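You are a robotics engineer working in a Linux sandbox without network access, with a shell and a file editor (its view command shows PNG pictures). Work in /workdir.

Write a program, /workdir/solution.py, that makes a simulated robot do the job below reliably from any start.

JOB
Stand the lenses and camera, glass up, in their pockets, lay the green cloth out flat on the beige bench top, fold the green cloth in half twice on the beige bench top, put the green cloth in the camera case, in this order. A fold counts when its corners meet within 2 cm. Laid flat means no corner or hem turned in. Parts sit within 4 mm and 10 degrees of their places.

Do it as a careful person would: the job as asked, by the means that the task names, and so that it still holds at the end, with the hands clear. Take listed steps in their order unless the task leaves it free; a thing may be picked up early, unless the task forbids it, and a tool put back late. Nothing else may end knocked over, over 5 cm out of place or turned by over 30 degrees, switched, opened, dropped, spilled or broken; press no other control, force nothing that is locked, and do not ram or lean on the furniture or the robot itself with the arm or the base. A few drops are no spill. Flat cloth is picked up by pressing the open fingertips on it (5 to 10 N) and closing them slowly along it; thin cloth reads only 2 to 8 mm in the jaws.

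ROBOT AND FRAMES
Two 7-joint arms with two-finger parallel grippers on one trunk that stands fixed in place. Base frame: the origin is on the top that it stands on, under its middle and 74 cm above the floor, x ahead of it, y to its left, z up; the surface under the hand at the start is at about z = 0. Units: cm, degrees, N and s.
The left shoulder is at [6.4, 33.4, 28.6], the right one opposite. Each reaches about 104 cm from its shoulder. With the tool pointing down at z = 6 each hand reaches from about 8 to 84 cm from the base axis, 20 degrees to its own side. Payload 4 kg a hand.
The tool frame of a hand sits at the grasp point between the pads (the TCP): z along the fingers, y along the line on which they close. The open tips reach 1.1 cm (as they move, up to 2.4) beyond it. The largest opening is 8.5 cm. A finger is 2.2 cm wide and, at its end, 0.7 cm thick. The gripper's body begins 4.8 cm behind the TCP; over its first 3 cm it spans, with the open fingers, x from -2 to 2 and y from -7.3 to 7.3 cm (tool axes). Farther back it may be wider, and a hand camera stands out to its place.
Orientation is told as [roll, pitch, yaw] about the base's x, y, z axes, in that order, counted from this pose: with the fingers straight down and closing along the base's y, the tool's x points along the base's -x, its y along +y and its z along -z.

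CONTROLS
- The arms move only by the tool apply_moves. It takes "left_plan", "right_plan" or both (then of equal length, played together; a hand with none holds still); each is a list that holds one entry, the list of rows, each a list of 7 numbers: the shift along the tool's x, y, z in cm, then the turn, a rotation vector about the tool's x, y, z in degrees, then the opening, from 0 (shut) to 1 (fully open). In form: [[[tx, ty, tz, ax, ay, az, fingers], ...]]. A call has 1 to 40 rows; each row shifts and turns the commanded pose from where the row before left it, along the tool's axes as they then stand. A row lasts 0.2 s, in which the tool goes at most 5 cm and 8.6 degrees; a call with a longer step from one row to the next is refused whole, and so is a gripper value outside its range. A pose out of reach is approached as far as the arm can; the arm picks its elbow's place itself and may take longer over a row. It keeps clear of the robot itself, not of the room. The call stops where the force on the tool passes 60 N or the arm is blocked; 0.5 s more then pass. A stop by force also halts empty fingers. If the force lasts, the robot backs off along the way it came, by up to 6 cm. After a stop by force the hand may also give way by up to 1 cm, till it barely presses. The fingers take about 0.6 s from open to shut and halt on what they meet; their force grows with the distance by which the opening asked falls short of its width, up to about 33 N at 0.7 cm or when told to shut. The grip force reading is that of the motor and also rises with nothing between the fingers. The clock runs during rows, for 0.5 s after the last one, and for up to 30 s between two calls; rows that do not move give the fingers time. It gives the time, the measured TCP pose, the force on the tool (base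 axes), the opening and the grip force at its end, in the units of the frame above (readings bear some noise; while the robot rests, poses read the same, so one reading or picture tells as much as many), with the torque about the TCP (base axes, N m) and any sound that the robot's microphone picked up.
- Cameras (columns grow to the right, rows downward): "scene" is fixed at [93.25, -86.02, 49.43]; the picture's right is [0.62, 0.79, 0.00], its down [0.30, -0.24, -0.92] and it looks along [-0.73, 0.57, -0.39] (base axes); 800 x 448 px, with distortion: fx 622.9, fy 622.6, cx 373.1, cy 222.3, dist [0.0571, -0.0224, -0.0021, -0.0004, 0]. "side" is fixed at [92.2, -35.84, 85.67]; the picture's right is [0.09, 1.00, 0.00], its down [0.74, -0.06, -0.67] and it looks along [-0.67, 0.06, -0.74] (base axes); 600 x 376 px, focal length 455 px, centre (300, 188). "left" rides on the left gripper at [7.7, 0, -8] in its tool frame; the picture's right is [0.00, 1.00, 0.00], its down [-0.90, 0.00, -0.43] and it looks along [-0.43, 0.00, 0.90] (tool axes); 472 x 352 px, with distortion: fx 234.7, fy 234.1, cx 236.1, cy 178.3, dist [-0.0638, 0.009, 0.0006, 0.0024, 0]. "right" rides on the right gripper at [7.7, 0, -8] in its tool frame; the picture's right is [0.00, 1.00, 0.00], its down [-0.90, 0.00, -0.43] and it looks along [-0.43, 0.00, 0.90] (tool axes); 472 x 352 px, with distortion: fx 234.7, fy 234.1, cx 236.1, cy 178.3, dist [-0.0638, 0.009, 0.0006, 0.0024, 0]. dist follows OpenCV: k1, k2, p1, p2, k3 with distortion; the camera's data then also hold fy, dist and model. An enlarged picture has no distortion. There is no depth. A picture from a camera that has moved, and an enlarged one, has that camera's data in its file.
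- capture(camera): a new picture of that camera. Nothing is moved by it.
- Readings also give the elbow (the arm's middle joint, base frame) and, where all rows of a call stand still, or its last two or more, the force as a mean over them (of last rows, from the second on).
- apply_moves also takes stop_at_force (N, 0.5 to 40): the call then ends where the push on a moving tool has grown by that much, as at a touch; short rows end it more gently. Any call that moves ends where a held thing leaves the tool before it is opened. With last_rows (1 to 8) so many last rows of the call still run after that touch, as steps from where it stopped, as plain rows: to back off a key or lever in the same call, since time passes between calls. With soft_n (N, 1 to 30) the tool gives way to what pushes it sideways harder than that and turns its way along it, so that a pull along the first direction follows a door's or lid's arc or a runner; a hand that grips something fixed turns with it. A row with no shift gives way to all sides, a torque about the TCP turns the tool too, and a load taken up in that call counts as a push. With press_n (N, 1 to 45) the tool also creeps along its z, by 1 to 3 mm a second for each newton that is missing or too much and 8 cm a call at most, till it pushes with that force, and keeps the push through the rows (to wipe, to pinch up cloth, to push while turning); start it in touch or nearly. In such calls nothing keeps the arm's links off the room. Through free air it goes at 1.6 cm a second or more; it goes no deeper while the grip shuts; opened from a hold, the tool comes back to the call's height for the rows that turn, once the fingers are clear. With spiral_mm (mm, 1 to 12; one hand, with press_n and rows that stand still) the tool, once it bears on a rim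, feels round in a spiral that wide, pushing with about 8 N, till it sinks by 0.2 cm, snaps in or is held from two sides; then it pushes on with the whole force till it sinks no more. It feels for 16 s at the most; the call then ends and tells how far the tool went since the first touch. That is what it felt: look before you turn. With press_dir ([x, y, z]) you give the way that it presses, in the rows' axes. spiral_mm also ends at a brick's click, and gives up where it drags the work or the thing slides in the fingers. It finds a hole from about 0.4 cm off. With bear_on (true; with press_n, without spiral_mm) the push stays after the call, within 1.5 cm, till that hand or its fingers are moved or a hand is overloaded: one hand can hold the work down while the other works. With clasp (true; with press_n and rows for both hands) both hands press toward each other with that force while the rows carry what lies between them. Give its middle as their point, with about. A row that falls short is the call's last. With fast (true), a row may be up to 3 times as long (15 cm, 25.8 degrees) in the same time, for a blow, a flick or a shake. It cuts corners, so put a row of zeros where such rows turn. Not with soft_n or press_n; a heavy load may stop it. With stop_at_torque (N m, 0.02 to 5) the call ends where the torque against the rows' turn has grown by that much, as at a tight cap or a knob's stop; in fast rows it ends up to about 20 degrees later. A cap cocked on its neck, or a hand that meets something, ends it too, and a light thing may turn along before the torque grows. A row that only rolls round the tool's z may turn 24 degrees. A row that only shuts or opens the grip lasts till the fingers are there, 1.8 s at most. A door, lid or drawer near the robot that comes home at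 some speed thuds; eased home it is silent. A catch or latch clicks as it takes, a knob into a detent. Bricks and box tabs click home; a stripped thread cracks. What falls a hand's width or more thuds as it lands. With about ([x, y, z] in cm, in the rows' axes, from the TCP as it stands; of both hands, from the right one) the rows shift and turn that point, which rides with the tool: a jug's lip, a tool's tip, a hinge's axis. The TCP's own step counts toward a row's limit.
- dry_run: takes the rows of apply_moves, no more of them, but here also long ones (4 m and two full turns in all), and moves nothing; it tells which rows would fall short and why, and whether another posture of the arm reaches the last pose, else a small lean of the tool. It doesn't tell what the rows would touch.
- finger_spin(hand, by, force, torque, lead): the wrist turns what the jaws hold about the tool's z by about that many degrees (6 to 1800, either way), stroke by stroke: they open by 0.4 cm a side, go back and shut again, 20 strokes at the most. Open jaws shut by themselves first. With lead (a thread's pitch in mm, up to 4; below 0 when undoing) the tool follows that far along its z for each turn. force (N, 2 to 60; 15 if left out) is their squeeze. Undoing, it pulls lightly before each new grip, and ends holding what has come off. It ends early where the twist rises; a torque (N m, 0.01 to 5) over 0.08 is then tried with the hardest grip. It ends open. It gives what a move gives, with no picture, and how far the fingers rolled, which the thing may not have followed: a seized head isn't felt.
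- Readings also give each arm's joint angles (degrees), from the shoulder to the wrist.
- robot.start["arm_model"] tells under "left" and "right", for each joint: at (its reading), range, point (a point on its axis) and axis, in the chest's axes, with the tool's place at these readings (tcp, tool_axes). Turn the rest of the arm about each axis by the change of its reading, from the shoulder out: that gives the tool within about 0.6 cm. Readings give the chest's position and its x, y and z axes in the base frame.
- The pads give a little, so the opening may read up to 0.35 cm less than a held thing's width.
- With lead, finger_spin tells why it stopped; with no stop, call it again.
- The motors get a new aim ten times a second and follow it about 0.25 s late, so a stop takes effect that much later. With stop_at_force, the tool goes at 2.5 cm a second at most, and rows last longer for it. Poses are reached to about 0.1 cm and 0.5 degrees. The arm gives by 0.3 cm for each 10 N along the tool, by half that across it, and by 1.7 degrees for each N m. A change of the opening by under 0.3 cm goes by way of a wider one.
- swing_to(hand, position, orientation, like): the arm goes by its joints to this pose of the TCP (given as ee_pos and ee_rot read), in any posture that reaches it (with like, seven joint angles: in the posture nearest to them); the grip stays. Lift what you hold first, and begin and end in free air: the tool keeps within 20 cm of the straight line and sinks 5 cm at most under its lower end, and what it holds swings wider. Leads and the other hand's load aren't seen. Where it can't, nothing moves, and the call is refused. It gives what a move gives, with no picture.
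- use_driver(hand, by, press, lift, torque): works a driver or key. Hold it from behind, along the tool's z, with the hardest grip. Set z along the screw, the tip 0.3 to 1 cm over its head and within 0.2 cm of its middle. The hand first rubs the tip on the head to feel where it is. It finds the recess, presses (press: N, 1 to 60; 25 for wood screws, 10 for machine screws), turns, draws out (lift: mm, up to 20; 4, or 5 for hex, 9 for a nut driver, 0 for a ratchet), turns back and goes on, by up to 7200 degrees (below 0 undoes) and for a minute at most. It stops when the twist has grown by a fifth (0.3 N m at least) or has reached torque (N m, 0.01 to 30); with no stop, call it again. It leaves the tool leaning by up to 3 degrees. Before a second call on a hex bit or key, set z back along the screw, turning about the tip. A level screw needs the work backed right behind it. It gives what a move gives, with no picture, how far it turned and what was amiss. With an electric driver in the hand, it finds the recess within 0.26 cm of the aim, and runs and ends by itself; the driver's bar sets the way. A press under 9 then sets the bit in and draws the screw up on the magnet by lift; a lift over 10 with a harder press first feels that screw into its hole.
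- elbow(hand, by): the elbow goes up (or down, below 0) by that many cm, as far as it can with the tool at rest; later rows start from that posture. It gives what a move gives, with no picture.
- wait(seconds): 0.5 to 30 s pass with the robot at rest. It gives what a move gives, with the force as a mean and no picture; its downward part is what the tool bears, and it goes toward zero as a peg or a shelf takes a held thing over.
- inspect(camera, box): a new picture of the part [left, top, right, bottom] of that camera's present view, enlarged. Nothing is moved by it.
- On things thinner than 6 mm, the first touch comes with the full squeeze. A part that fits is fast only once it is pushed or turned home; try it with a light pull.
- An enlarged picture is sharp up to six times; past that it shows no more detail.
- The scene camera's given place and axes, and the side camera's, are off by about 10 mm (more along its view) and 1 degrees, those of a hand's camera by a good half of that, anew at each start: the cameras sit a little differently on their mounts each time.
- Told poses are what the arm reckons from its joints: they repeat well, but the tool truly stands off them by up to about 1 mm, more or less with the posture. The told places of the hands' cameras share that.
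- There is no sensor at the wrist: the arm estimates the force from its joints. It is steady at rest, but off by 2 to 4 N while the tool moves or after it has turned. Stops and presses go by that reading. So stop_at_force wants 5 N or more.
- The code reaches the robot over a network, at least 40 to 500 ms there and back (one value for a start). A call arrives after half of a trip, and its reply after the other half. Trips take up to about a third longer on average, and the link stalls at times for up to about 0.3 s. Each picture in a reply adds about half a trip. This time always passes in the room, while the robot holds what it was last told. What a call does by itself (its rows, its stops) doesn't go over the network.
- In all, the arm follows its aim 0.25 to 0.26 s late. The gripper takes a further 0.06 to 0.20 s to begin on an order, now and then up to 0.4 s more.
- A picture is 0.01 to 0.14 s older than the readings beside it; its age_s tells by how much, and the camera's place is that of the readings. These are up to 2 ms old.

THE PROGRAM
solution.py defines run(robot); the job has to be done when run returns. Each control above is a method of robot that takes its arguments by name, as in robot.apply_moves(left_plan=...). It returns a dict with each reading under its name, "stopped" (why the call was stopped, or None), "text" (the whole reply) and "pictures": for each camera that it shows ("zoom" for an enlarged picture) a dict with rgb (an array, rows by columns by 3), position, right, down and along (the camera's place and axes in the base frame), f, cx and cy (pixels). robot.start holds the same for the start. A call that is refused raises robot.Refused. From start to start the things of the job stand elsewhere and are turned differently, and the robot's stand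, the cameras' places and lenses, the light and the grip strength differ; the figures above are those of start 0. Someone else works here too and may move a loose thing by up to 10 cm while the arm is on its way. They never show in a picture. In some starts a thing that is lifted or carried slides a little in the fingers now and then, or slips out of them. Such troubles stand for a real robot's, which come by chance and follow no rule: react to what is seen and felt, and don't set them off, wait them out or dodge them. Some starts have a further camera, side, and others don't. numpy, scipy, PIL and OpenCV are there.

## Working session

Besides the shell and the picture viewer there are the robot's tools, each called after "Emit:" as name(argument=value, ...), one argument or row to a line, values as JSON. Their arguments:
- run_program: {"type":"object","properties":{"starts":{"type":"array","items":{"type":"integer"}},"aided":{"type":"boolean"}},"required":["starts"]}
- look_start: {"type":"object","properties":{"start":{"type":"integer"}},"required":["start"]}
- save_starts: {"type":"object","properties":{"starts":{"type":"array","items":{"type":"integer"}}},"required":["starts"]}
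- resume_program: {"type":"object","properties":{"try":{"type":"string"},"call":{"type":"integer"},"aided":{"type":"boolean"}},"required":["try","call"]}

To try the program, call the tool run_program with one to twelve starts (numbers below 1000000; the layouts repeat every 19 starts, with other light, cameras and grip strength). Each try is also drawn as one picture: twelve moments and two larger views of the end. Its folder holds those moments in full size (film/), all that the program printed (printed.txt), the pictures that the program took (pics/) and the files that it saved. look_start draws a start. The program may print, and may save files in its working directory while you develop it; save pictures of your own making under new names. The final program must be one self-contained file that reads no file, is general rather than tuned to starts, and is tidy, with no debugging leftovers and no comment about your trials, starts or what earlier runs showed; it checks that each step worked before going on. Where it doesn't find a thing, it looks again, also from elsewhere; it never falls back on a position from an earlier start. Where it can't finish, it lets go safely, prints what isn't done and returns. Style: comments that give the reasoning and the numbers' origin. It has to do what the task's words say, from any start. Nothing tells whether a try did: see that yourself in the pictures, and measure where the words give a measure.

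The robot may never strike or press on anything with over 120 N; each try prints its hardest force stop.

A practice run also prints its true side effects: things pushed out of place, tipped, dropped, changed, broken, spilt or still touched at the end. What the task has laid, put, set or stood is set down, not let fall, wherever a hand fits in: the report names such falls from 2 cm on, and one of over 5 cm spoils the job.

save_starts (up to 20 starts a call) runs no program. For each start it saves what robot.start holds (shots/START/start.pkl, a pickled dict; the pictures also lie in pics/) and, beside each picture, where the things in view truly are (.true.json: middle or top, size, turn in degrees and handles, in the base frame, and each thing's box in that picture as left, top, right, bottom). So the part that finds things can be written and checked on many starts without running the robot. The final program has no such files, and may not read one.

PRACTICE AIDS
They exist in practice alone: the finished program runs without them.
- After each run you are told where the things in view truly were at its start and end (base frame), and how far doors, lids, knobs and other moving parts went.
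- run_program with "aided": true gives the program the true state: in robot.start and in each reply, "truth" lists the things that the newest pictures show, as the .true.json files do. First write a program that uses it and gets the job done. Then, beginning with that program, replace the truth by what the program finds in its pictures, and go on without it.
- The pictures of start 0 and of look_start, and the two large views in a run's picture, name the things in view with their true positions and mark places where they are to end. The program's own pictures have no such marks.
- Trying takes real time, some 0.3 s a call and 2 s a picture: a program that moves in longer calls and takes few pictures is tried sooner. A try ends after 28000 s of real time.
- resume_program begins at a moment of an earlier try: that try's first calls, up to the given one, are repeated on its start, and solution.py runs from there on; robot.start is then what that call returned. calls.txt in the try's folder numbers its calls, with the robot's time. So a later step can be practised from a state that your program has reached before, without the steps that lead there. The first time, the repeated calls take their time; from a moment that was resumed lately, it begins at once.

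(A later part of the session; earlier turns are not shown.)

View /workdir/dev/m2.png

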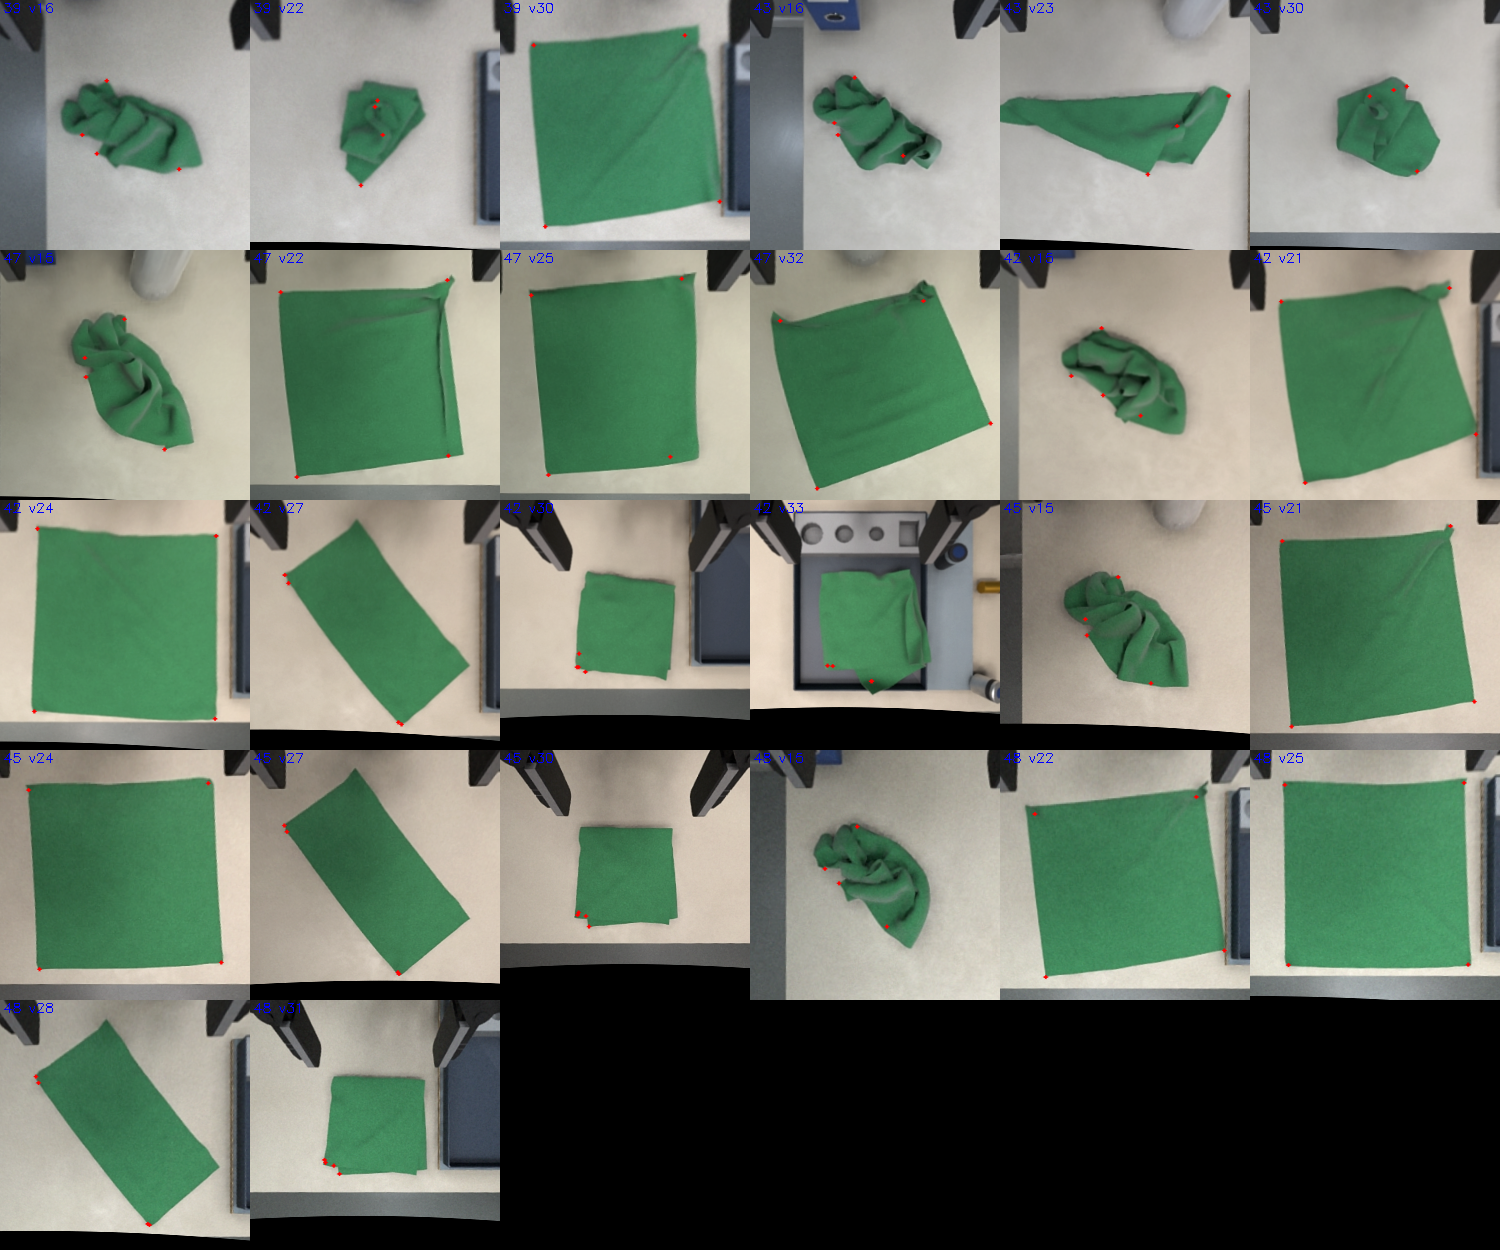

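```bash
cd /workdir && for s in 42 49 44; do grep -B1 "^SURVEY \(halve\|quar\|pack\)" runs/016_start$s/log.txt | grep -v "^--" | cut -c1-220; done; sed -n '/SURVEY quar/,/Looking/p' runs/016_start40/log.txt | cut -c1-150 | head -24; grep -h "^pinch" runs/016_*/log.txt | awk '$3>0.35{print $3}' | tr '\n' ' '; grep -h -B2 -A1 "^regrip" runs/016_*/log.txt | grep -o "w[0-9.]* g[0-9]*\|^--" | tr '\n' ' '
```

```text
CLOTH [[55.2, -35.9, 0.1], [28.1, -57.6, 0.8], [26.5, -58.3, 0.4], [54.8, -36.5, 0.1]] 1.3 0.51 
SURVEY halve -> 2 miss 1.8 area 634 gaps [0.43 0.22 0.21 0.48] sides [34.69 17.85 36.59 17.86] wav 0.94 [[43.6, -22.6], [16.2, -43.9], [26.6, -58.4], [55.5, -35.9]]
CLOTH [[53.3, -42.5, 0.1], [50.7, -42.1, 0.1], [54.2, -40.9, 0.1], [53.3, -42.2, 0.1]] 2.7 0.26 
SURVEY quarter -> 3 miss 3.7 area 330 gaps [0.38 0.26 0.52 0.52] sides [17.36 18.85 18.02 17.93] wav 0.61 [[37.4, -23.5], [34.9, -40.7], [53.7, -42.7], [55.3, -24.8]]
CLOTH [[48.7, -15.4, 1.4], [48.8, -14.4, 1.4], [51.7, -6.9, 4.8], [51.7, -7.0, 4.9]] 5.6 0.27 
SURVEY pack -> 0 miss 9.6 area 365 gaps [0.51 0.61 0.1  0.39] sides [17.24 14.45 20.3  16.31] wav 7.17 [[31.2, 0.7], [31.0, -16.5], [45.5, -16.0], [47.1, 4.2]]
CLOTH [[55.4, -35.7, 0.6], [28.6, -58.7, 0.4], [27.6, -59.1, 0.1], [54.9, -36.3, 0.1]] 1.2 0.51 
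SURVEY halve -> 2 miss 1.1 area 629 gaps [0.4  0.44 0.35 0.41] sides [34.85 18.08 36.48 17.83] wav 0.89 [[43.5, -22.9], [16.4, -44.9], [27.5, -59.2], [55.7, -36.0]]
CLOTH [[53.9, -40.4, 0.7], [52.5, -40.9, 0.1], [54.1, -40.4, 0.1], [54.1, -39.9, 0.2]] 1.5 0.26 
SURVEY quarter -> 3 miss 1.9 area 326 gaps [0.21 0.36 0.36 0.26] sides [17.98 18.34 18.22 18.04] wav 0.29 [[35.3, -23.8], [36.0, -41.8], [54.3, -40.7], [53.3, -22.5]]
CLOTH [[48.8, -16.7, 1.7], [49.0, -16.2, 1.4], [51.4, -6.4, 3.5], [51.6, -7.0, 3.9]] 3.9 0.27 
SURVEY pack -> 0 miss 10.8 area 350 gaps [0.16 0.54 0.15 0.07] sides [17.54 17.68 19.28 16.78] wav 4.60 [[31.0, 0.9], [31.0, -16.6], [48.6, -17.0], [47.7, 2.2]]
CLOTH [[54.4, -36.2, 0.6], [26.9, -58.0, 0.2], [26.6, -58.6, 0.3], [54.2, -36.8, 0.6]] 1.2 0.51 
SURVEY halve -> 2 miss 0.7 area 637 gaps [0.32 0.19 0.08 0.42] sides [35.06 17.91 35.98 17.89] wav 0.85 [[43.4, -22.6], [15.7, -44.1], [26.5, -58.4], [54.9, -36.3]]
CLOTH [[53.1, -41.2, 0.7], [52.7, -40.7, 0.2], [52.8, -41.2, 0.1], [51.8, -42.0, 0.4]] 1.7 0.25 
SURVEY quarter -> 3 miss 1.6 area 331 gaps [0.18 0.3  0.73 0.85] sides [17.67 18.29 18.81 18.22] wav 0.75 [[35.4, -24.0], [35.2, -41.7], [53.5, -42.0], [53.6, -23.2]]
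CLOTH [[48.0, -14.9, 2.1], [47.8, -15.7, 1.5], [48.1, -15.9, 1.4], [46.2, -16.0, 1.7]] 3.2 0.25 
SURVEY pack -> 0 miss 2.1 area 324 gaps [0.81 0.28 0.38 0.5 ] sides [17.61 18.45 18.75 18.21] wav 0.54 [[29.6, 1.5], [29.9, -16.1], [48.4, -16.0], [47.8, 2.7]]
SURVEY quarter -> 3 miss 2.0 area 330 gaps [1.15 0.11 0.84 0.85] sides [17.91 18.61 18.55 18.1 ] wav 0.75 [[36.2, -22.8], [36.1, -40.7], [54.7, -40.1]
take {'left': Pinch(spot=array([ 38.15, -24.9 ,   0.  ]), way=-0.3782237252687395, opening=3.4, at_edge=True, goal=(array([32.87, -2.17,  3.3 ]), 0)),
   #128 305s/1523 apply r [ 36.12 -38.66   7.52] F[1. 0. 1.] w3.39 g0 el[ 25. -41.  65.] 
   view 29 right #129
shift_in [ 0.4  0.3 -0. ] 1.53 248.9
   #130 309s/1531 apply l [ 36.39 -25.02   7.52] F[-1.  3.  1.] w3.36 g0 el[29.  9. 54.] 
   #131 310s/1533 elbow l [ 36.4  -24.97   7.5 ] F[-1.  3.  1.] w3.36 g0 el[26.  8. 55.] 
   view 30 left #132
shift_in [ 0.4  0.1 -0. ] 0.84999996 172.54
   #133 312s/1543 apply l [ 36.75 -24.78   3.18] F[-1.  2. -0.] w3.36 g0 el[28.  7. 53.] 
   #134 314s/1567 apply l [ 36.81 -24.83   2.6 ] F[-1.  5.  8.] w3.39 g1 el[28.  6. 53.] 
   #135 317s/1592 apply l [ 38.45 -25.1    2.75] F[-3.  2.  6.] w0.17 g37 el[29.  7. 52.] 
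   #136 318s/1604 apply l [ 38.45 -24.83   2.82] F[-1.  2.  0.] w0.17 g36 el[29.  7. 52.] 
   #137 319s/1614 apply l [ 38.43 -24.76   3.55] F[-1.  0. -0.] w0.17 g37 el[29.  7. 53.] 
pinch left 0.17 36.9 [ 38.49 -25.42   1.24]
   #138 320s/1625 apply r [ 36.67 -38.48   3.27] F[1. 2. 2.] w3.39 g0 el[ 28. -44.  63.] 
   #139 322s/1644 apply r [ 36.7  -38.52   2.73] F[ 1.  2. 10.] w3.44 g1 el[ 29. -45.  62.] 
   #140 325s/1664 apply r [ 38.23 -38.58   2.9 ] F[-1.  1. 10.] w0.59 g4 el[ 29. -44.  62.] 
   #141 326s/1674 apply r [ 38.29 -38.57   3.5 ] F[2. 0. 1.] w0.00 g30 el[ 29. -43.  62.] stopped in row 2 (right hand): the held thing left the tool;
   #142 327s/1683 apply r [ 38.22 -38.58   4.21] F[-0.  1.  2.] w0.00 g29 el[ 28. -43.  63.] 
pinch right 0.0 29.1 [ 38.3  -37.75   1.95]
   #143 328s/1694 apply r [ 36.97 -38.46   3.3 ] F[0. 1. 1.] w3.39 g0 el[ 29. -44.  62.] 
   #144 331s/1713 apply r [ 37.06 -38.48   2.73] F[ 1.  0. 10.] w3.44 g0 el[ 29. -44.  62.] 
   #145 333s/1738 apply r [ 38.67 -38.48   2.83] F[-2.  2.  9.] w0.00 g28 el[ 30. -44.  62.] 
0.99 0.92 1.01 0.94 1.13 0.93 w0.49 g6 w0.43 g5 w0.26 g34 -- w0.16 g4 w0.16 g4 w0.16 g33 -- w0.00 g13 w0.00 g13 w0.00 g16 -- w0.36 g14 w0.27 g11 w0.27 g38 -- w0.27 g8 w0.21 g6 w0.17 g33 -- w0.17 g9 w0.17 g8 w0.17 g35 -- w0.00 g4 w0.00 g2 w0.00 g28 -- w0.13 g7 w0.13 g7 w0.04 g34 -- w0.80 g9 w0.64 g4 w0.32 g20 -- w0.20 g8 w0.20 g8 w0.20 g21 -- w0.56 g3 w0.56 g3 w0.28 g21 -- w0.20 g6 w0.20 g6 w0.16 g27 -- w0.20 g4 w0.20 g5 w0.16 g27 -- w0.20 g3 w0.16 g2 w0.16 g28 -- w0.43 g5 w0.43 g4 w0.29 g28 -- w0.40 g9 w0.36 g8 w0.29 g28 
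```

```bash
cd /workdir && wc -l src/*.py dev/*.py && cat dev/b.sh
```

```text
   412 src/a_rig.py
   210 src/b_case.py
   254 src/c_parts.py
   120 src/d_clothsee.py
   195 src/e_scene.py
   258 src/f_stow.py
   138 src/g_pinch.py
   287 src/h_cloth.py
    52 dev/base0.py
    32 dev/c1.py
    33 dev/c2.py
    37 dev/c3.py
    11 dev/c4.py
    10 dev/c5.py
     9 dev/c6.py
    16 dev/c7.py
    24 dev/cam.py
    28 dev/dv.py
    38 dev/exp1.py
    27 dev/exp2.py
    92 dev/exp3.py
   159 dev/exp4.py
     9 dev/exp5.py
    66 dev/exp6.py
    32 dev/exp7.py
    18 dev/exp8.py
   187 dev/h_cloth_011.py
    40 dev/hook.py
    65 dev/mock.py
    13 dev/mont.py
    24 dev/p0.py
    19 dev/p1.py
    13 dev/p2.py
    19 dev/p3.py
    10 dev/q1.py
    16 dev/q2.py
    16 dev/q3.py
    22 dev/q4.py
    23 dev/res.py
    38 dev/resbase.py
     2 dev/restab.py
    16 dev/sum.py
    15 dev/t1.py
     8 dev/t2.py
    18 dev/t3.py
    10 dev/t4.py
    16 dev/t5.py
    20 dev/t6.py
    18 dev/t7.py
    20 dev/t8.py
    11 dev/t9.py
    15 dev/u1.py
    11 dev/u2.py
    20 dev/u3.py
    18 dev/u4.py
    22 dev/u5.py
    22 dev/u6.py
  3334 total
#!/bin/sh
cd /workdir; cat src/*.py dev/hook.py dev/restab.py dev/resbase.py dev/exp$1.py > solution.py; shift; for a in "$@"; do echo "$a" >> solution.py; done; python3 -c "compile(open('solution.py').read(),'s','exec')"; date +%T
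```

```bash
cd /workdir && cat src/a_rig.py
```

```text
import collections
import functools
import itertools

import cv2
import numpy as np
from scipy import ndimage
from scipy.spatial.transform import Rotation

HANDS = ("left", "right")
SIDE = {"left": 1.0, "right": -1.0}
OTHER = {"left": "right", "right": "left"}
UP = np.array([0.0, 0.0, 1.0])
DOWN = np.diag([-1.0, 1.0, -1.0])  # the tool's axes at roll = pitch = yaw = 0


class Trouble(Exception):
    """A step did not work; whoever catches it looks again and retries."""


# ---------------------------------------------------------------- geometry

def unit(v):
    v = np.asarray(v, float)
    return v / np.maximum(np.linalg.norm(v, axis=-1, keepdims=True), 1e-9)


def length(v):
    return np.linalg.norm(v, axis=-1)


def at_height(p, z):
    return np.array([p[0], p[1], z], float)


def heading(degrees):
    return np.array([np.cos(np.radians(degrees)), np.sin(np.radians(degrees)), 0.0])


def bearing(v):
    return float(np.degrees(np.arctan2(v[1], v[0])))


def wrap(degrees):
    return (degrees + 180.0) % 360.0 - 180.0


def turn(axis, degrees):
    return cv2.Rodrigues(unit(axis) * np.radians(degrees))[0]


def turn_between(a, b):
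    """Rotation vector (degrees, in a's axes) that takes the axes a to the axes b."""
    return Rotation.from_matrix(a.T @ b).as_rotvec(degrees=True)


def tool_axes(yaw, lean=0.0, toward=0.0):
    """Fingers down at that yaw, then leant so that they point toward a bearing."""
    return turn(heading(toward - 90), lean) @ turn(UP, yaw) @ DOWN


def lean_and_yaw(axes):
    """Undoes tool_axes: the lean as a rotation vector, and the yaw, in degrees."""
    lean = unit(np.cross(-UP, axes[:, 2])) * np.degrees(np.arccos(np.clip(-axes[2, 2], -1, 1)))
    return lean, bearing(-(turn(lean, -length(lean)) @ axes)[:, 0])


# ---------------------------------------------------------------- the arms

# From arm_model: shoulder to elbow, elbow to wrist, wrist to TCP.
UPPER_ARM, FOREARM, WRIST = 42.1, 31.4, 30.95


def shoulder(hand):
    return np.array([6.0, 33.0 * SIDE[hand], 28.6])


def posture(hand, p, axes):
    """Joint angles for a tool pose with the elbow straight up, or None if out of reach."""
    d = p - WRIST * axes[:, 2] - shoulder(hand)
    cos_elbow = (d @ d - UPPER_ARM ** 2 - FOREARM ** 2) / (2 * UPPER_ARM * FOREARM)
    if abs(cos_elbow) > 1:
        return None
    elbow = np.arccos(cos_elbow)
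    swing = np.arctan2(d[1], d[0])
    lift = np.arctan2(np.hypot(d[0], d[1]), d[2]) - np.arctan2(
        FOREARM * np.sin(elbow), UPPER_ARM + FOREARM * cos_elbow)
    ca, sa, cb, sb = np.cos(swing), np.sin(swing), np.cos(lift + elbow), np.sin(lift + elbow)
    m = np.array([[ca * cb, sa * cb, -sb], [-sa, ca, 0], [ca * sb, sa * sb, cb]]) @ axes
    s = SIDE[hand]
    return np.degrees([-s * swing, lift, 0.0, elbow, s * np.arctan2(m[1, 2], m[0, 2]),
                       np.arccos(np.clip(m[2, 2], -1, 1)), s * np.arctan2(-m[2, 1], m[2, 0])])


def easy_yaw(hand, p):
    """The yaw that leaves the last joint in the middle of its range."""
    return bearing(np.asarray(p, float) - shoulder(hand)) + 180.0


def strain(hand, p, axes, bent_back=False):
    """Under 1 the pose is comfortable. Beyond, a joint nears its end, and the arm answers
    that by throwing its elbow out, as far as the walls behind and beside the bench. The wrist is
    bent_back if the tool got there by tipping outward in the arm's own plane."""
    q = posture(hand, p, axes)
    if q is None:
        return 9.0
    if bent_back:
        q[4:] = 0, 61, 0  # as good as mid-range
    # Two arms' radii and the camera on the wrist want 19 cm from the other arm's column.
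    gap = min(length((at - shoulder(OTHER[hand]))[:2]) for at in (p - WRIST * axes[:, 2],
                                                                  p - WRIST / 2 * axes[:, 2]))
    return max(abs(q[0]) / 95, (45 - q[1]) / 50, abs(q[3] - 80) / 58, abs(q[4]) / 110,
               abs(q[5] - 61) / 49, abs(q[6]) / 122, 1 + (19 - gap) / 20)


def between(hand, start, end, shares):
    """Poses on the straight way between two, turning the way round the last joint allows."""
    leans, yaws = [], []
    for p, axes in (start[:2], end[:2]):
        lean, yaw = lean_and_yaw(axes)
        middle = easy_yaw(hand, p - WRIST * axes[:, 2])
        leans.append(lean)
        yaws.append(middle + wrap(yaw - middle))
    poses = []
    for share in shares:
        lean = leans[0] + share * (leans[1] - leans[0])
        yaw = yaws[0] + share * (yaws[1] - yaws[0])
        poses.append((start[0] + share * (end[0] - start[0]),
                      turn(lean, length(lean)) @ turn(UP, yaw) @ DOWN))
    return poses


def tip_reach(opening):
    """How far the tips stand beyond the TCP: they swing on 5.7 cm links, from 1.1 to 2.4 cm."""
    return np.sqrt(5.7 ** 2 - (opening / 2 - 0.55) ** 2) - 3.27


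def easy_pose(hand, tip, wanted):
    """The pose with the shut fingertips at tip, leant from the wanted axes as little as
    comfortable reach allows."""
    outward = bearing(tip - shoulder(hand))
    best = None
    for lean in np.arange(-45, 56, 2.5):
        axes = turn(heading(outward - 90), lean) @ wanted
        p = tip - tip_reach(0) * axes[:, 2]
        cost = max(strain(hand, p, axes), 0.92) + abs(lean) / 400
        if best is None or cost < best[0]:
            best = cost, p, axes
    return best[1:]


@functools.lru_cache(None)
def hand_skin(opening):
    """Points on the pads, the fingers' backs and the balls of hand_balls, in the tool's axes."""
    middles, radii = hand_balls(np.zeros(3), np.eye(3), opening)
    spokes = unit(np.array(list(np.ndindex(3, 3, 3))) - 1)
    fingers = [(x * wide, s * (opening / 2 + out), tip_reach(opening) - back - more)
               for wide, out, back in ((1.1, 0, 0), (1.1, 0.75, 0), (0.8, 1.5, 0.8))
               for x in (-1, 0, 1) for s in (-1, 1) for more in (0, 1.5, 3)]
    return np.vstack([fingers, *(middles[:, None] + radii[:, None, None] * spokes)])


def hand_balls(p, axes, opening):
    """Middles and radii of balls that cover the hand behind its pads: links, knuckles, camera,
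    the two boxes on the wrist, the body and the wrist joint."""
    balls = np.array([ball for s in (-1, 1) for ball in (
        (0, s * (opening / 2 + 1.3), tip_reach(opening) - 5.4, 1.9), (0, s * 5.2, -7.0, 2.1),
        (6.5, s * 3.0, -15.0, 2.3))] + [
        (8.2, 0, -9.3, 2.3), (-4.8, 0, -11.0, 2.2), (0, 0, -10.0, 4.0), (0, 0, -16.0, 4.3),
        (0, 0, -23.0, 4.5), (0, 0, -WRIST, 6.0)])
    return p + balls[:, :3] @ axes.T, balls[:, 3]


def arm_balls(hand, p, axes, opening):
    """hand_balls and more of them along the arm. The robot keeps its links' axes 11 cm apart."""
    middles, radii = hand_balls(p, axes, opening)
    q = posture(hand, p, axes)
    if q is None:
        return middles, radii
    elbow = shoulder(hand) + UPPER_ARM * turn(heading(90 - SIDE[hand] * q[0]), q[1]) @ UP
    links = np.vstack([np.linspace(shoulder(hand), elbow, 10), np.linspace(elbow, middles[-1], 7)])
    return np.vstack([middles, links]), np.r_[radii, np.full(len(links), 5.5)]


# ---------------------------------------------------------------- pictures

# A hand camera's place, and its right, down and along as columns, in the tool's axes.
CAMERA_PLACE = np.array([7.7, 0.0, -8.0])
CAMERA_AXES = turn([0, 1, 0], -25.45) @ turn(UP, 90)


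class View:
    """A hand camera's picture. mount is that camera's error (shift in cm, turn in degrees, both
    in its own axes); all its views share the array, so calibrating corrects the older ones too."""

    def __init__(self, picture, mount, tool, opening):
        self.tool, self.opening = tool, opening
        self.rgb = np.ascontiguousarray(picture["rgb"])
        # For ratios of brightness; the 12 drowns the grain in the dark.
        self.smooth = cv2.GaussianBlur(self.rgb.astype(np.float32), (0, 0), 0.7) + 12
        self.mount = mount
        # Counted from the told pose of the tool, so that its error cancels when the tool goes there.
        self.told_eye = tool[0] + tool[1] @ CAMERA_PLACE
        self.told_axes = tool[1] @ CAMERA_AXES
        self.focal = np.array([picture["f"], picture.get("fy", picture["f"])], float)
        self.centre = np.array([picture["cx"], picture["cy"]]) - 0.5  # to count from a pixel's middle
        self.dist = np.array(picture.get("dist", np.zeros(5)), float)
        self.size = np.array(self.rgb.shape[1::-1])

    @property
    def eye(self):
        return self.told_eye + self.told_axes @ self.mount[:3]

    @property
    def axes(self):
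        return self.told_axes @ turn(self.mount[3:], length(self.mount[3:]))

    def pixels(self, points):
        local = (np.asarray(points, float) - self.eye) @ self.axes
        xy = local[..., :2] / np.maximum(local[..., 2:], 1e-3)
        if self.dist.any():
            k1, k2, p1, p2, _ = self.dist
            x, y = xy[..., 0], xy[..., 1]
            r = np.minimum(x * x + y * y, 2.5)  # the polynomial folds back outside the picture
            gain = 1 + k1 * r + k2 * r * r
            xy = np.stack([x * gain + 2 * p1 * x * y + p2 * (r + 2 * x * x),
                           y * gain + 2 * p2 * x * y + p1 * (r + 2 * y * y)], axis=-1)
        return xy * self.focal + self.centre

    def rays(self, pixels):
        xy = (np.asarray(pixels, float).reshape(-1, 1, 2) - self.centre) / self.focal
        xy = cv2.undistortPoints(xy, np.eye(3), self.dist).reshape(-1, 2)
        return unit(np.c_[xy, np.ones(len(xy))] @ self.axes.T)

    def on_plane(self, pixels, z):
        rays = self.rays(pixels)
        return self.eye + rays * ((z - self.eye[2]) / rays[:, 2:])

    def inside(self, pixels):
        return np.all((pixels >= 0) & (pixels <= self.size - 1), axis=-1)

    def bench_colour(self):
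        """The colour of the pale things in the picture, mostly bench; it tells the colour cast."""
        total = self.smooth.sum(axis=2)
        pale = (np.ptp(self.smooth, axis=2) < 0.085 * total) & (total > np.percentile(total, 60))
        return np.median(self.smooth[pale], axis=0) if pale.sum() > 500 else np.full(3, total.mean() / 2.5)

    def cover(self, bodies):
        """A mask of the pixels that these convex bodies, each given by points, cover."""
        mask = np.zeros(self.rgb.shape[:2], np.uint8)
        for points in bodies:
            hull = cv2.convexHull(np.clip(self.pixels(points), -2e4, 2e4).round().astype(np.int32))
            cv2.fillConvexPoly(mask, hull, 1)
        return mask

    def fingers(self):
        """A mask of the hand's own pads and links, with 0.1 cm to spare."""
        p, axes = self.tool
        gap, tip = self.opening / 2, tip_reach(self.opening) - 0.28  # as the pads show in pictures
        return self.cover(p + box_points(middle, half) @ axes.T for s in (-1, 1) for middle, half in (
            ((0, s * (gap + 0.4), tip - 1.9), (1.2, 0.5, 2.0)),
            ((0, s * (gap + 1.1), tip - 2.6), (0.9, 0.6, 2.2)),
            ((0, s * (gap + 1.6), tip - 6.2), (2.0, 1.8, 2.4))))

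    def pad_outline(self):
        """Points and tangents on the three edges of each pad that stand against the background."""
        p, axes = self.tool
        gap, tip = self.opening / 2, tip_reach(self.opening) - 0.28
        edges = np.array([[(1.1, gap + 0.55, tip), (1.1, gap + 0.15, tip)],
                          [(0.55, gap - 0.04, tip), (-0.65, gap - 0.04, tip)],
                          [(-1.1, gap + 0.03, tip - 0.9), (-1.1, gap + 0.03, tip - 3.0)]])
        points = [np.linspace(a, b, 10) for s in (-1, 1) for a, b in edges * (1, s, 1)]
        tangents = [-s * unit(b - a) for s in (-1, 1) for a, b in edges * (1, s, 1)]
        return p + np.vstack(points) @ axes.T, np.repeat(tangents, 10, axis=0) @ axes.T


# ---------------------------------------------------------------- the robot

FULL_OPENING = 8.5
ROW_SECONDS = 0.2


class Rig:
    """Moves in the base frame and pictures, on top of the robot's own calls."""

    def __init__(self, robot):
        self.robot = robot
        self.state = dict(robot.start)
        self.opening = {hand: min(self.width(hand), FULL_OPENING) for hand in HANDS}
        self.mount = {hand: np.zeros(6) for hand in HANDS}
        self.first_view = {hand: View(robot.start["pictures"][hand], self.mount[hand],
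                                      self.pose(hand), self.width(hand)) for hand in HANDS}

    def call(self, name, **arguments):
        try:
            reply = getattr(self.robot, name)(**arguments)
        except self.robot.Refused as refusal:
            raise Trouble(f"{name} was refused: {refusal}") from None
        self.state.update(reply)
        return reply

    def pose(self, hand):
        told = Rotation.from_euler("xyz", self.state[hand + "_ee_rot"], degrees=True)
        return np.array(self.state[hand + "_ee_pos"], float), told.as_matrix() @ DOWN

    def width(self, hand):
        return float(self.state[hand + "_width"])

    def squeeze(self, hand):
        return float(self.state[hand + "_gripper_force"])

    def force(self, hand):
        return np.array(self.state[hand + "_force"], float)

    def move(self, paths, speed=20.0, rest=0, **options):
        """Takes each hand named in paths through its list of (position, axes) or (position, axes,
        opening in cm), the hands in step, at up to speed cm/s. Tells why it stopped, or None."""
        now = {hand: (*self.pose(hand), self.opening[hand]) for hand in paths}
        rows = {hand: [] for hand in paths}
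        for goals in zip(*paths.values()):
            goals = {hand: (*goal, now[hand][2])[:3] for hand, goal in zip(paths, goals)}
            count = 1
            for hand, goal in goals.items():
                way = between(hand, now[hand], goal, np.linspace(0, 1, 5))
                degrees = 4 * max(length(turn_between(a[1], b[1])) for a, b in zip(way, way[1:]))
                count = max(count, degrees / 8.0,  # a row may turn 8.6 degrees
                            length(goal[0] - now[hand][0]) / (speed * ROW_SECONDS),
                            abs(goal[2] - now[hand][2]) / (speed * ROW_SECONDS))
            count = int(np.ceil(count))
            shares = np.arange(1, count + 1) / count
            for hand, goal in goals.items():
                p, axes, opening = now[hand]
                for share, (next_p, next_axes) in zip(shares, between(hand, now[hand], goal, shares)):
                    fingers = np.clip((opening + share * (goal[2] - opening)) / FULL_OPENING, 0, 1)
                    row = [*(axes.T @ (next_p - p)), *turn_between(axes, next_axes), fingers]
                    rows[hand].append([float(value) for value in row])
                    p, axes = next_p, next_axes
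                now[hand] = goal
        for hand in paths:
            rows[hand] += [[0.0] * 6 + rows[hand][-1][6:]] * rest
            self.opening[hand] = now[hand][2]
        for first in range(0, len(rows[hand]), 40):
            plans = {hand + "_plan": [rows[hand][first:first + 40]] for hand in paths}
            stopped = self.call("apply_moves", **plans, **options)["stopped"]
            if stopped:
                return stopped
        return None

    def glide(self, paths, **options):
        """A move on which nothing should be met or lost."""
        stopped = self.move(paths, **options)
        if stopped:
            raise Trouble(stopped)
        for hand, path in paths.items():  # the robot holds an arm back from the other without a word
            p, axes = self.pose(hand)
            if length(p - path[-1][0]) > 1.0 or length(turn_between(axes, path[-1][1])) > 5:
                raise Trouble(f"the {hand} hand fell short of its aim")

    def swing(self, hand, p, axes):
        angles = Rotation.from_matrix(axes @ DOWN).as_euler("xyz", degrees=True)
        self.call("swing_to", hand=hand, position=p.tolist(), orientation=angles.tolist(),
                  like=posture(hand, p, axes).tolist())

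    def raise_elbow(self, hand):
        """Rows let the elbow drift sideways, toward the walls; this puts it back on top."""
        q = posture(hand, *self.pose(hand))
        if q is not None:
            top = shoulder(hand)[2] + UPPER_ARM * np.cos(np.radians(q[1]))
            sag = top - self.state[hand + "_elbow"][2]
            if sag > 1.0:
                self.call("elbow", hand=hand, by=float(sag + 1.0))

    def look(self, hand, points=None):
        """A picture from that hand: the whole, or enlarged on these points."""
        p, axes = self.pose(hand)
        if points is None:
            picture = self.call("capture", camera=hand)["pictures"][hand]
        else:
            # The camera rides on the tool, so its first picture tells where a point of the
            # tool's frame shows.
            first = self.first_view[hand]
            pixels = first.pixels((np.asarray(points) - p) @ axes @ first.tool[1].T + first.tool[0])
            half = np.clip((np.ptp(pixels, axis=0) / first.size).max(), 1 / 6, 1) * first.size / 2
            middle = np.clip((pixels.min(axis=0) + pixels.max(axis=0)) / 2, half, first.size - half)
            box = [int(round(v)) for v in (*(middle - half), *(middle + half))]
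            picture = self.call("inspect", camera=hand, box=box)["pictures"]["zoom"]
        return View(picture, self.mount[hand], (p, axes), self.width(hand))


def viewpoint(hand, target, distance, slant=0.0, toward=0.0, twist=0.0):
    """A comfortable tool pose whose camera sees target from that distance, as nearly as may be
    along a line slanted toward a bearing and with the last joint twisted that far."""
    best = None
    wanted = tool_axes(0, slant, toward)[:, 2]
    outward = heading(bearing(target - shoulder(hand)))
    for give in np.linspace(-0.9, 0.9, 13):
        sight = unit(wanted + give * outward)
        for less in (1.0, 0.7, 0.4, 0.0):
            axes = tool_axes(easy_yaw(hand, target - (distance + 20) * sight) + less * twist,
                             np.degrees(np.arccos(-sight[2])), bearing(sight))
            # The part of the picture above the fingers has its middle 18 degrees off the tool's z.
            axes = axes @ turn([0, 1, 0], 18)
            p = target - distance * sight - axes @ CAMERA_PLACE
            cost = 20 * max(strain(hand, p, axes) - 0.95, 0) + abs(give) + 0.5 * (1 - less)
            if best is None or cost < best[0]:
                best = cost, p, axes
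    return best[1:]


def box_points(middle, half):
    signs = np.array([[x, y, z] for x in (-1, 1) for y in (-1, 1) for z in (-1, 1)])
    return np.asarray(middle) + signs * half
```

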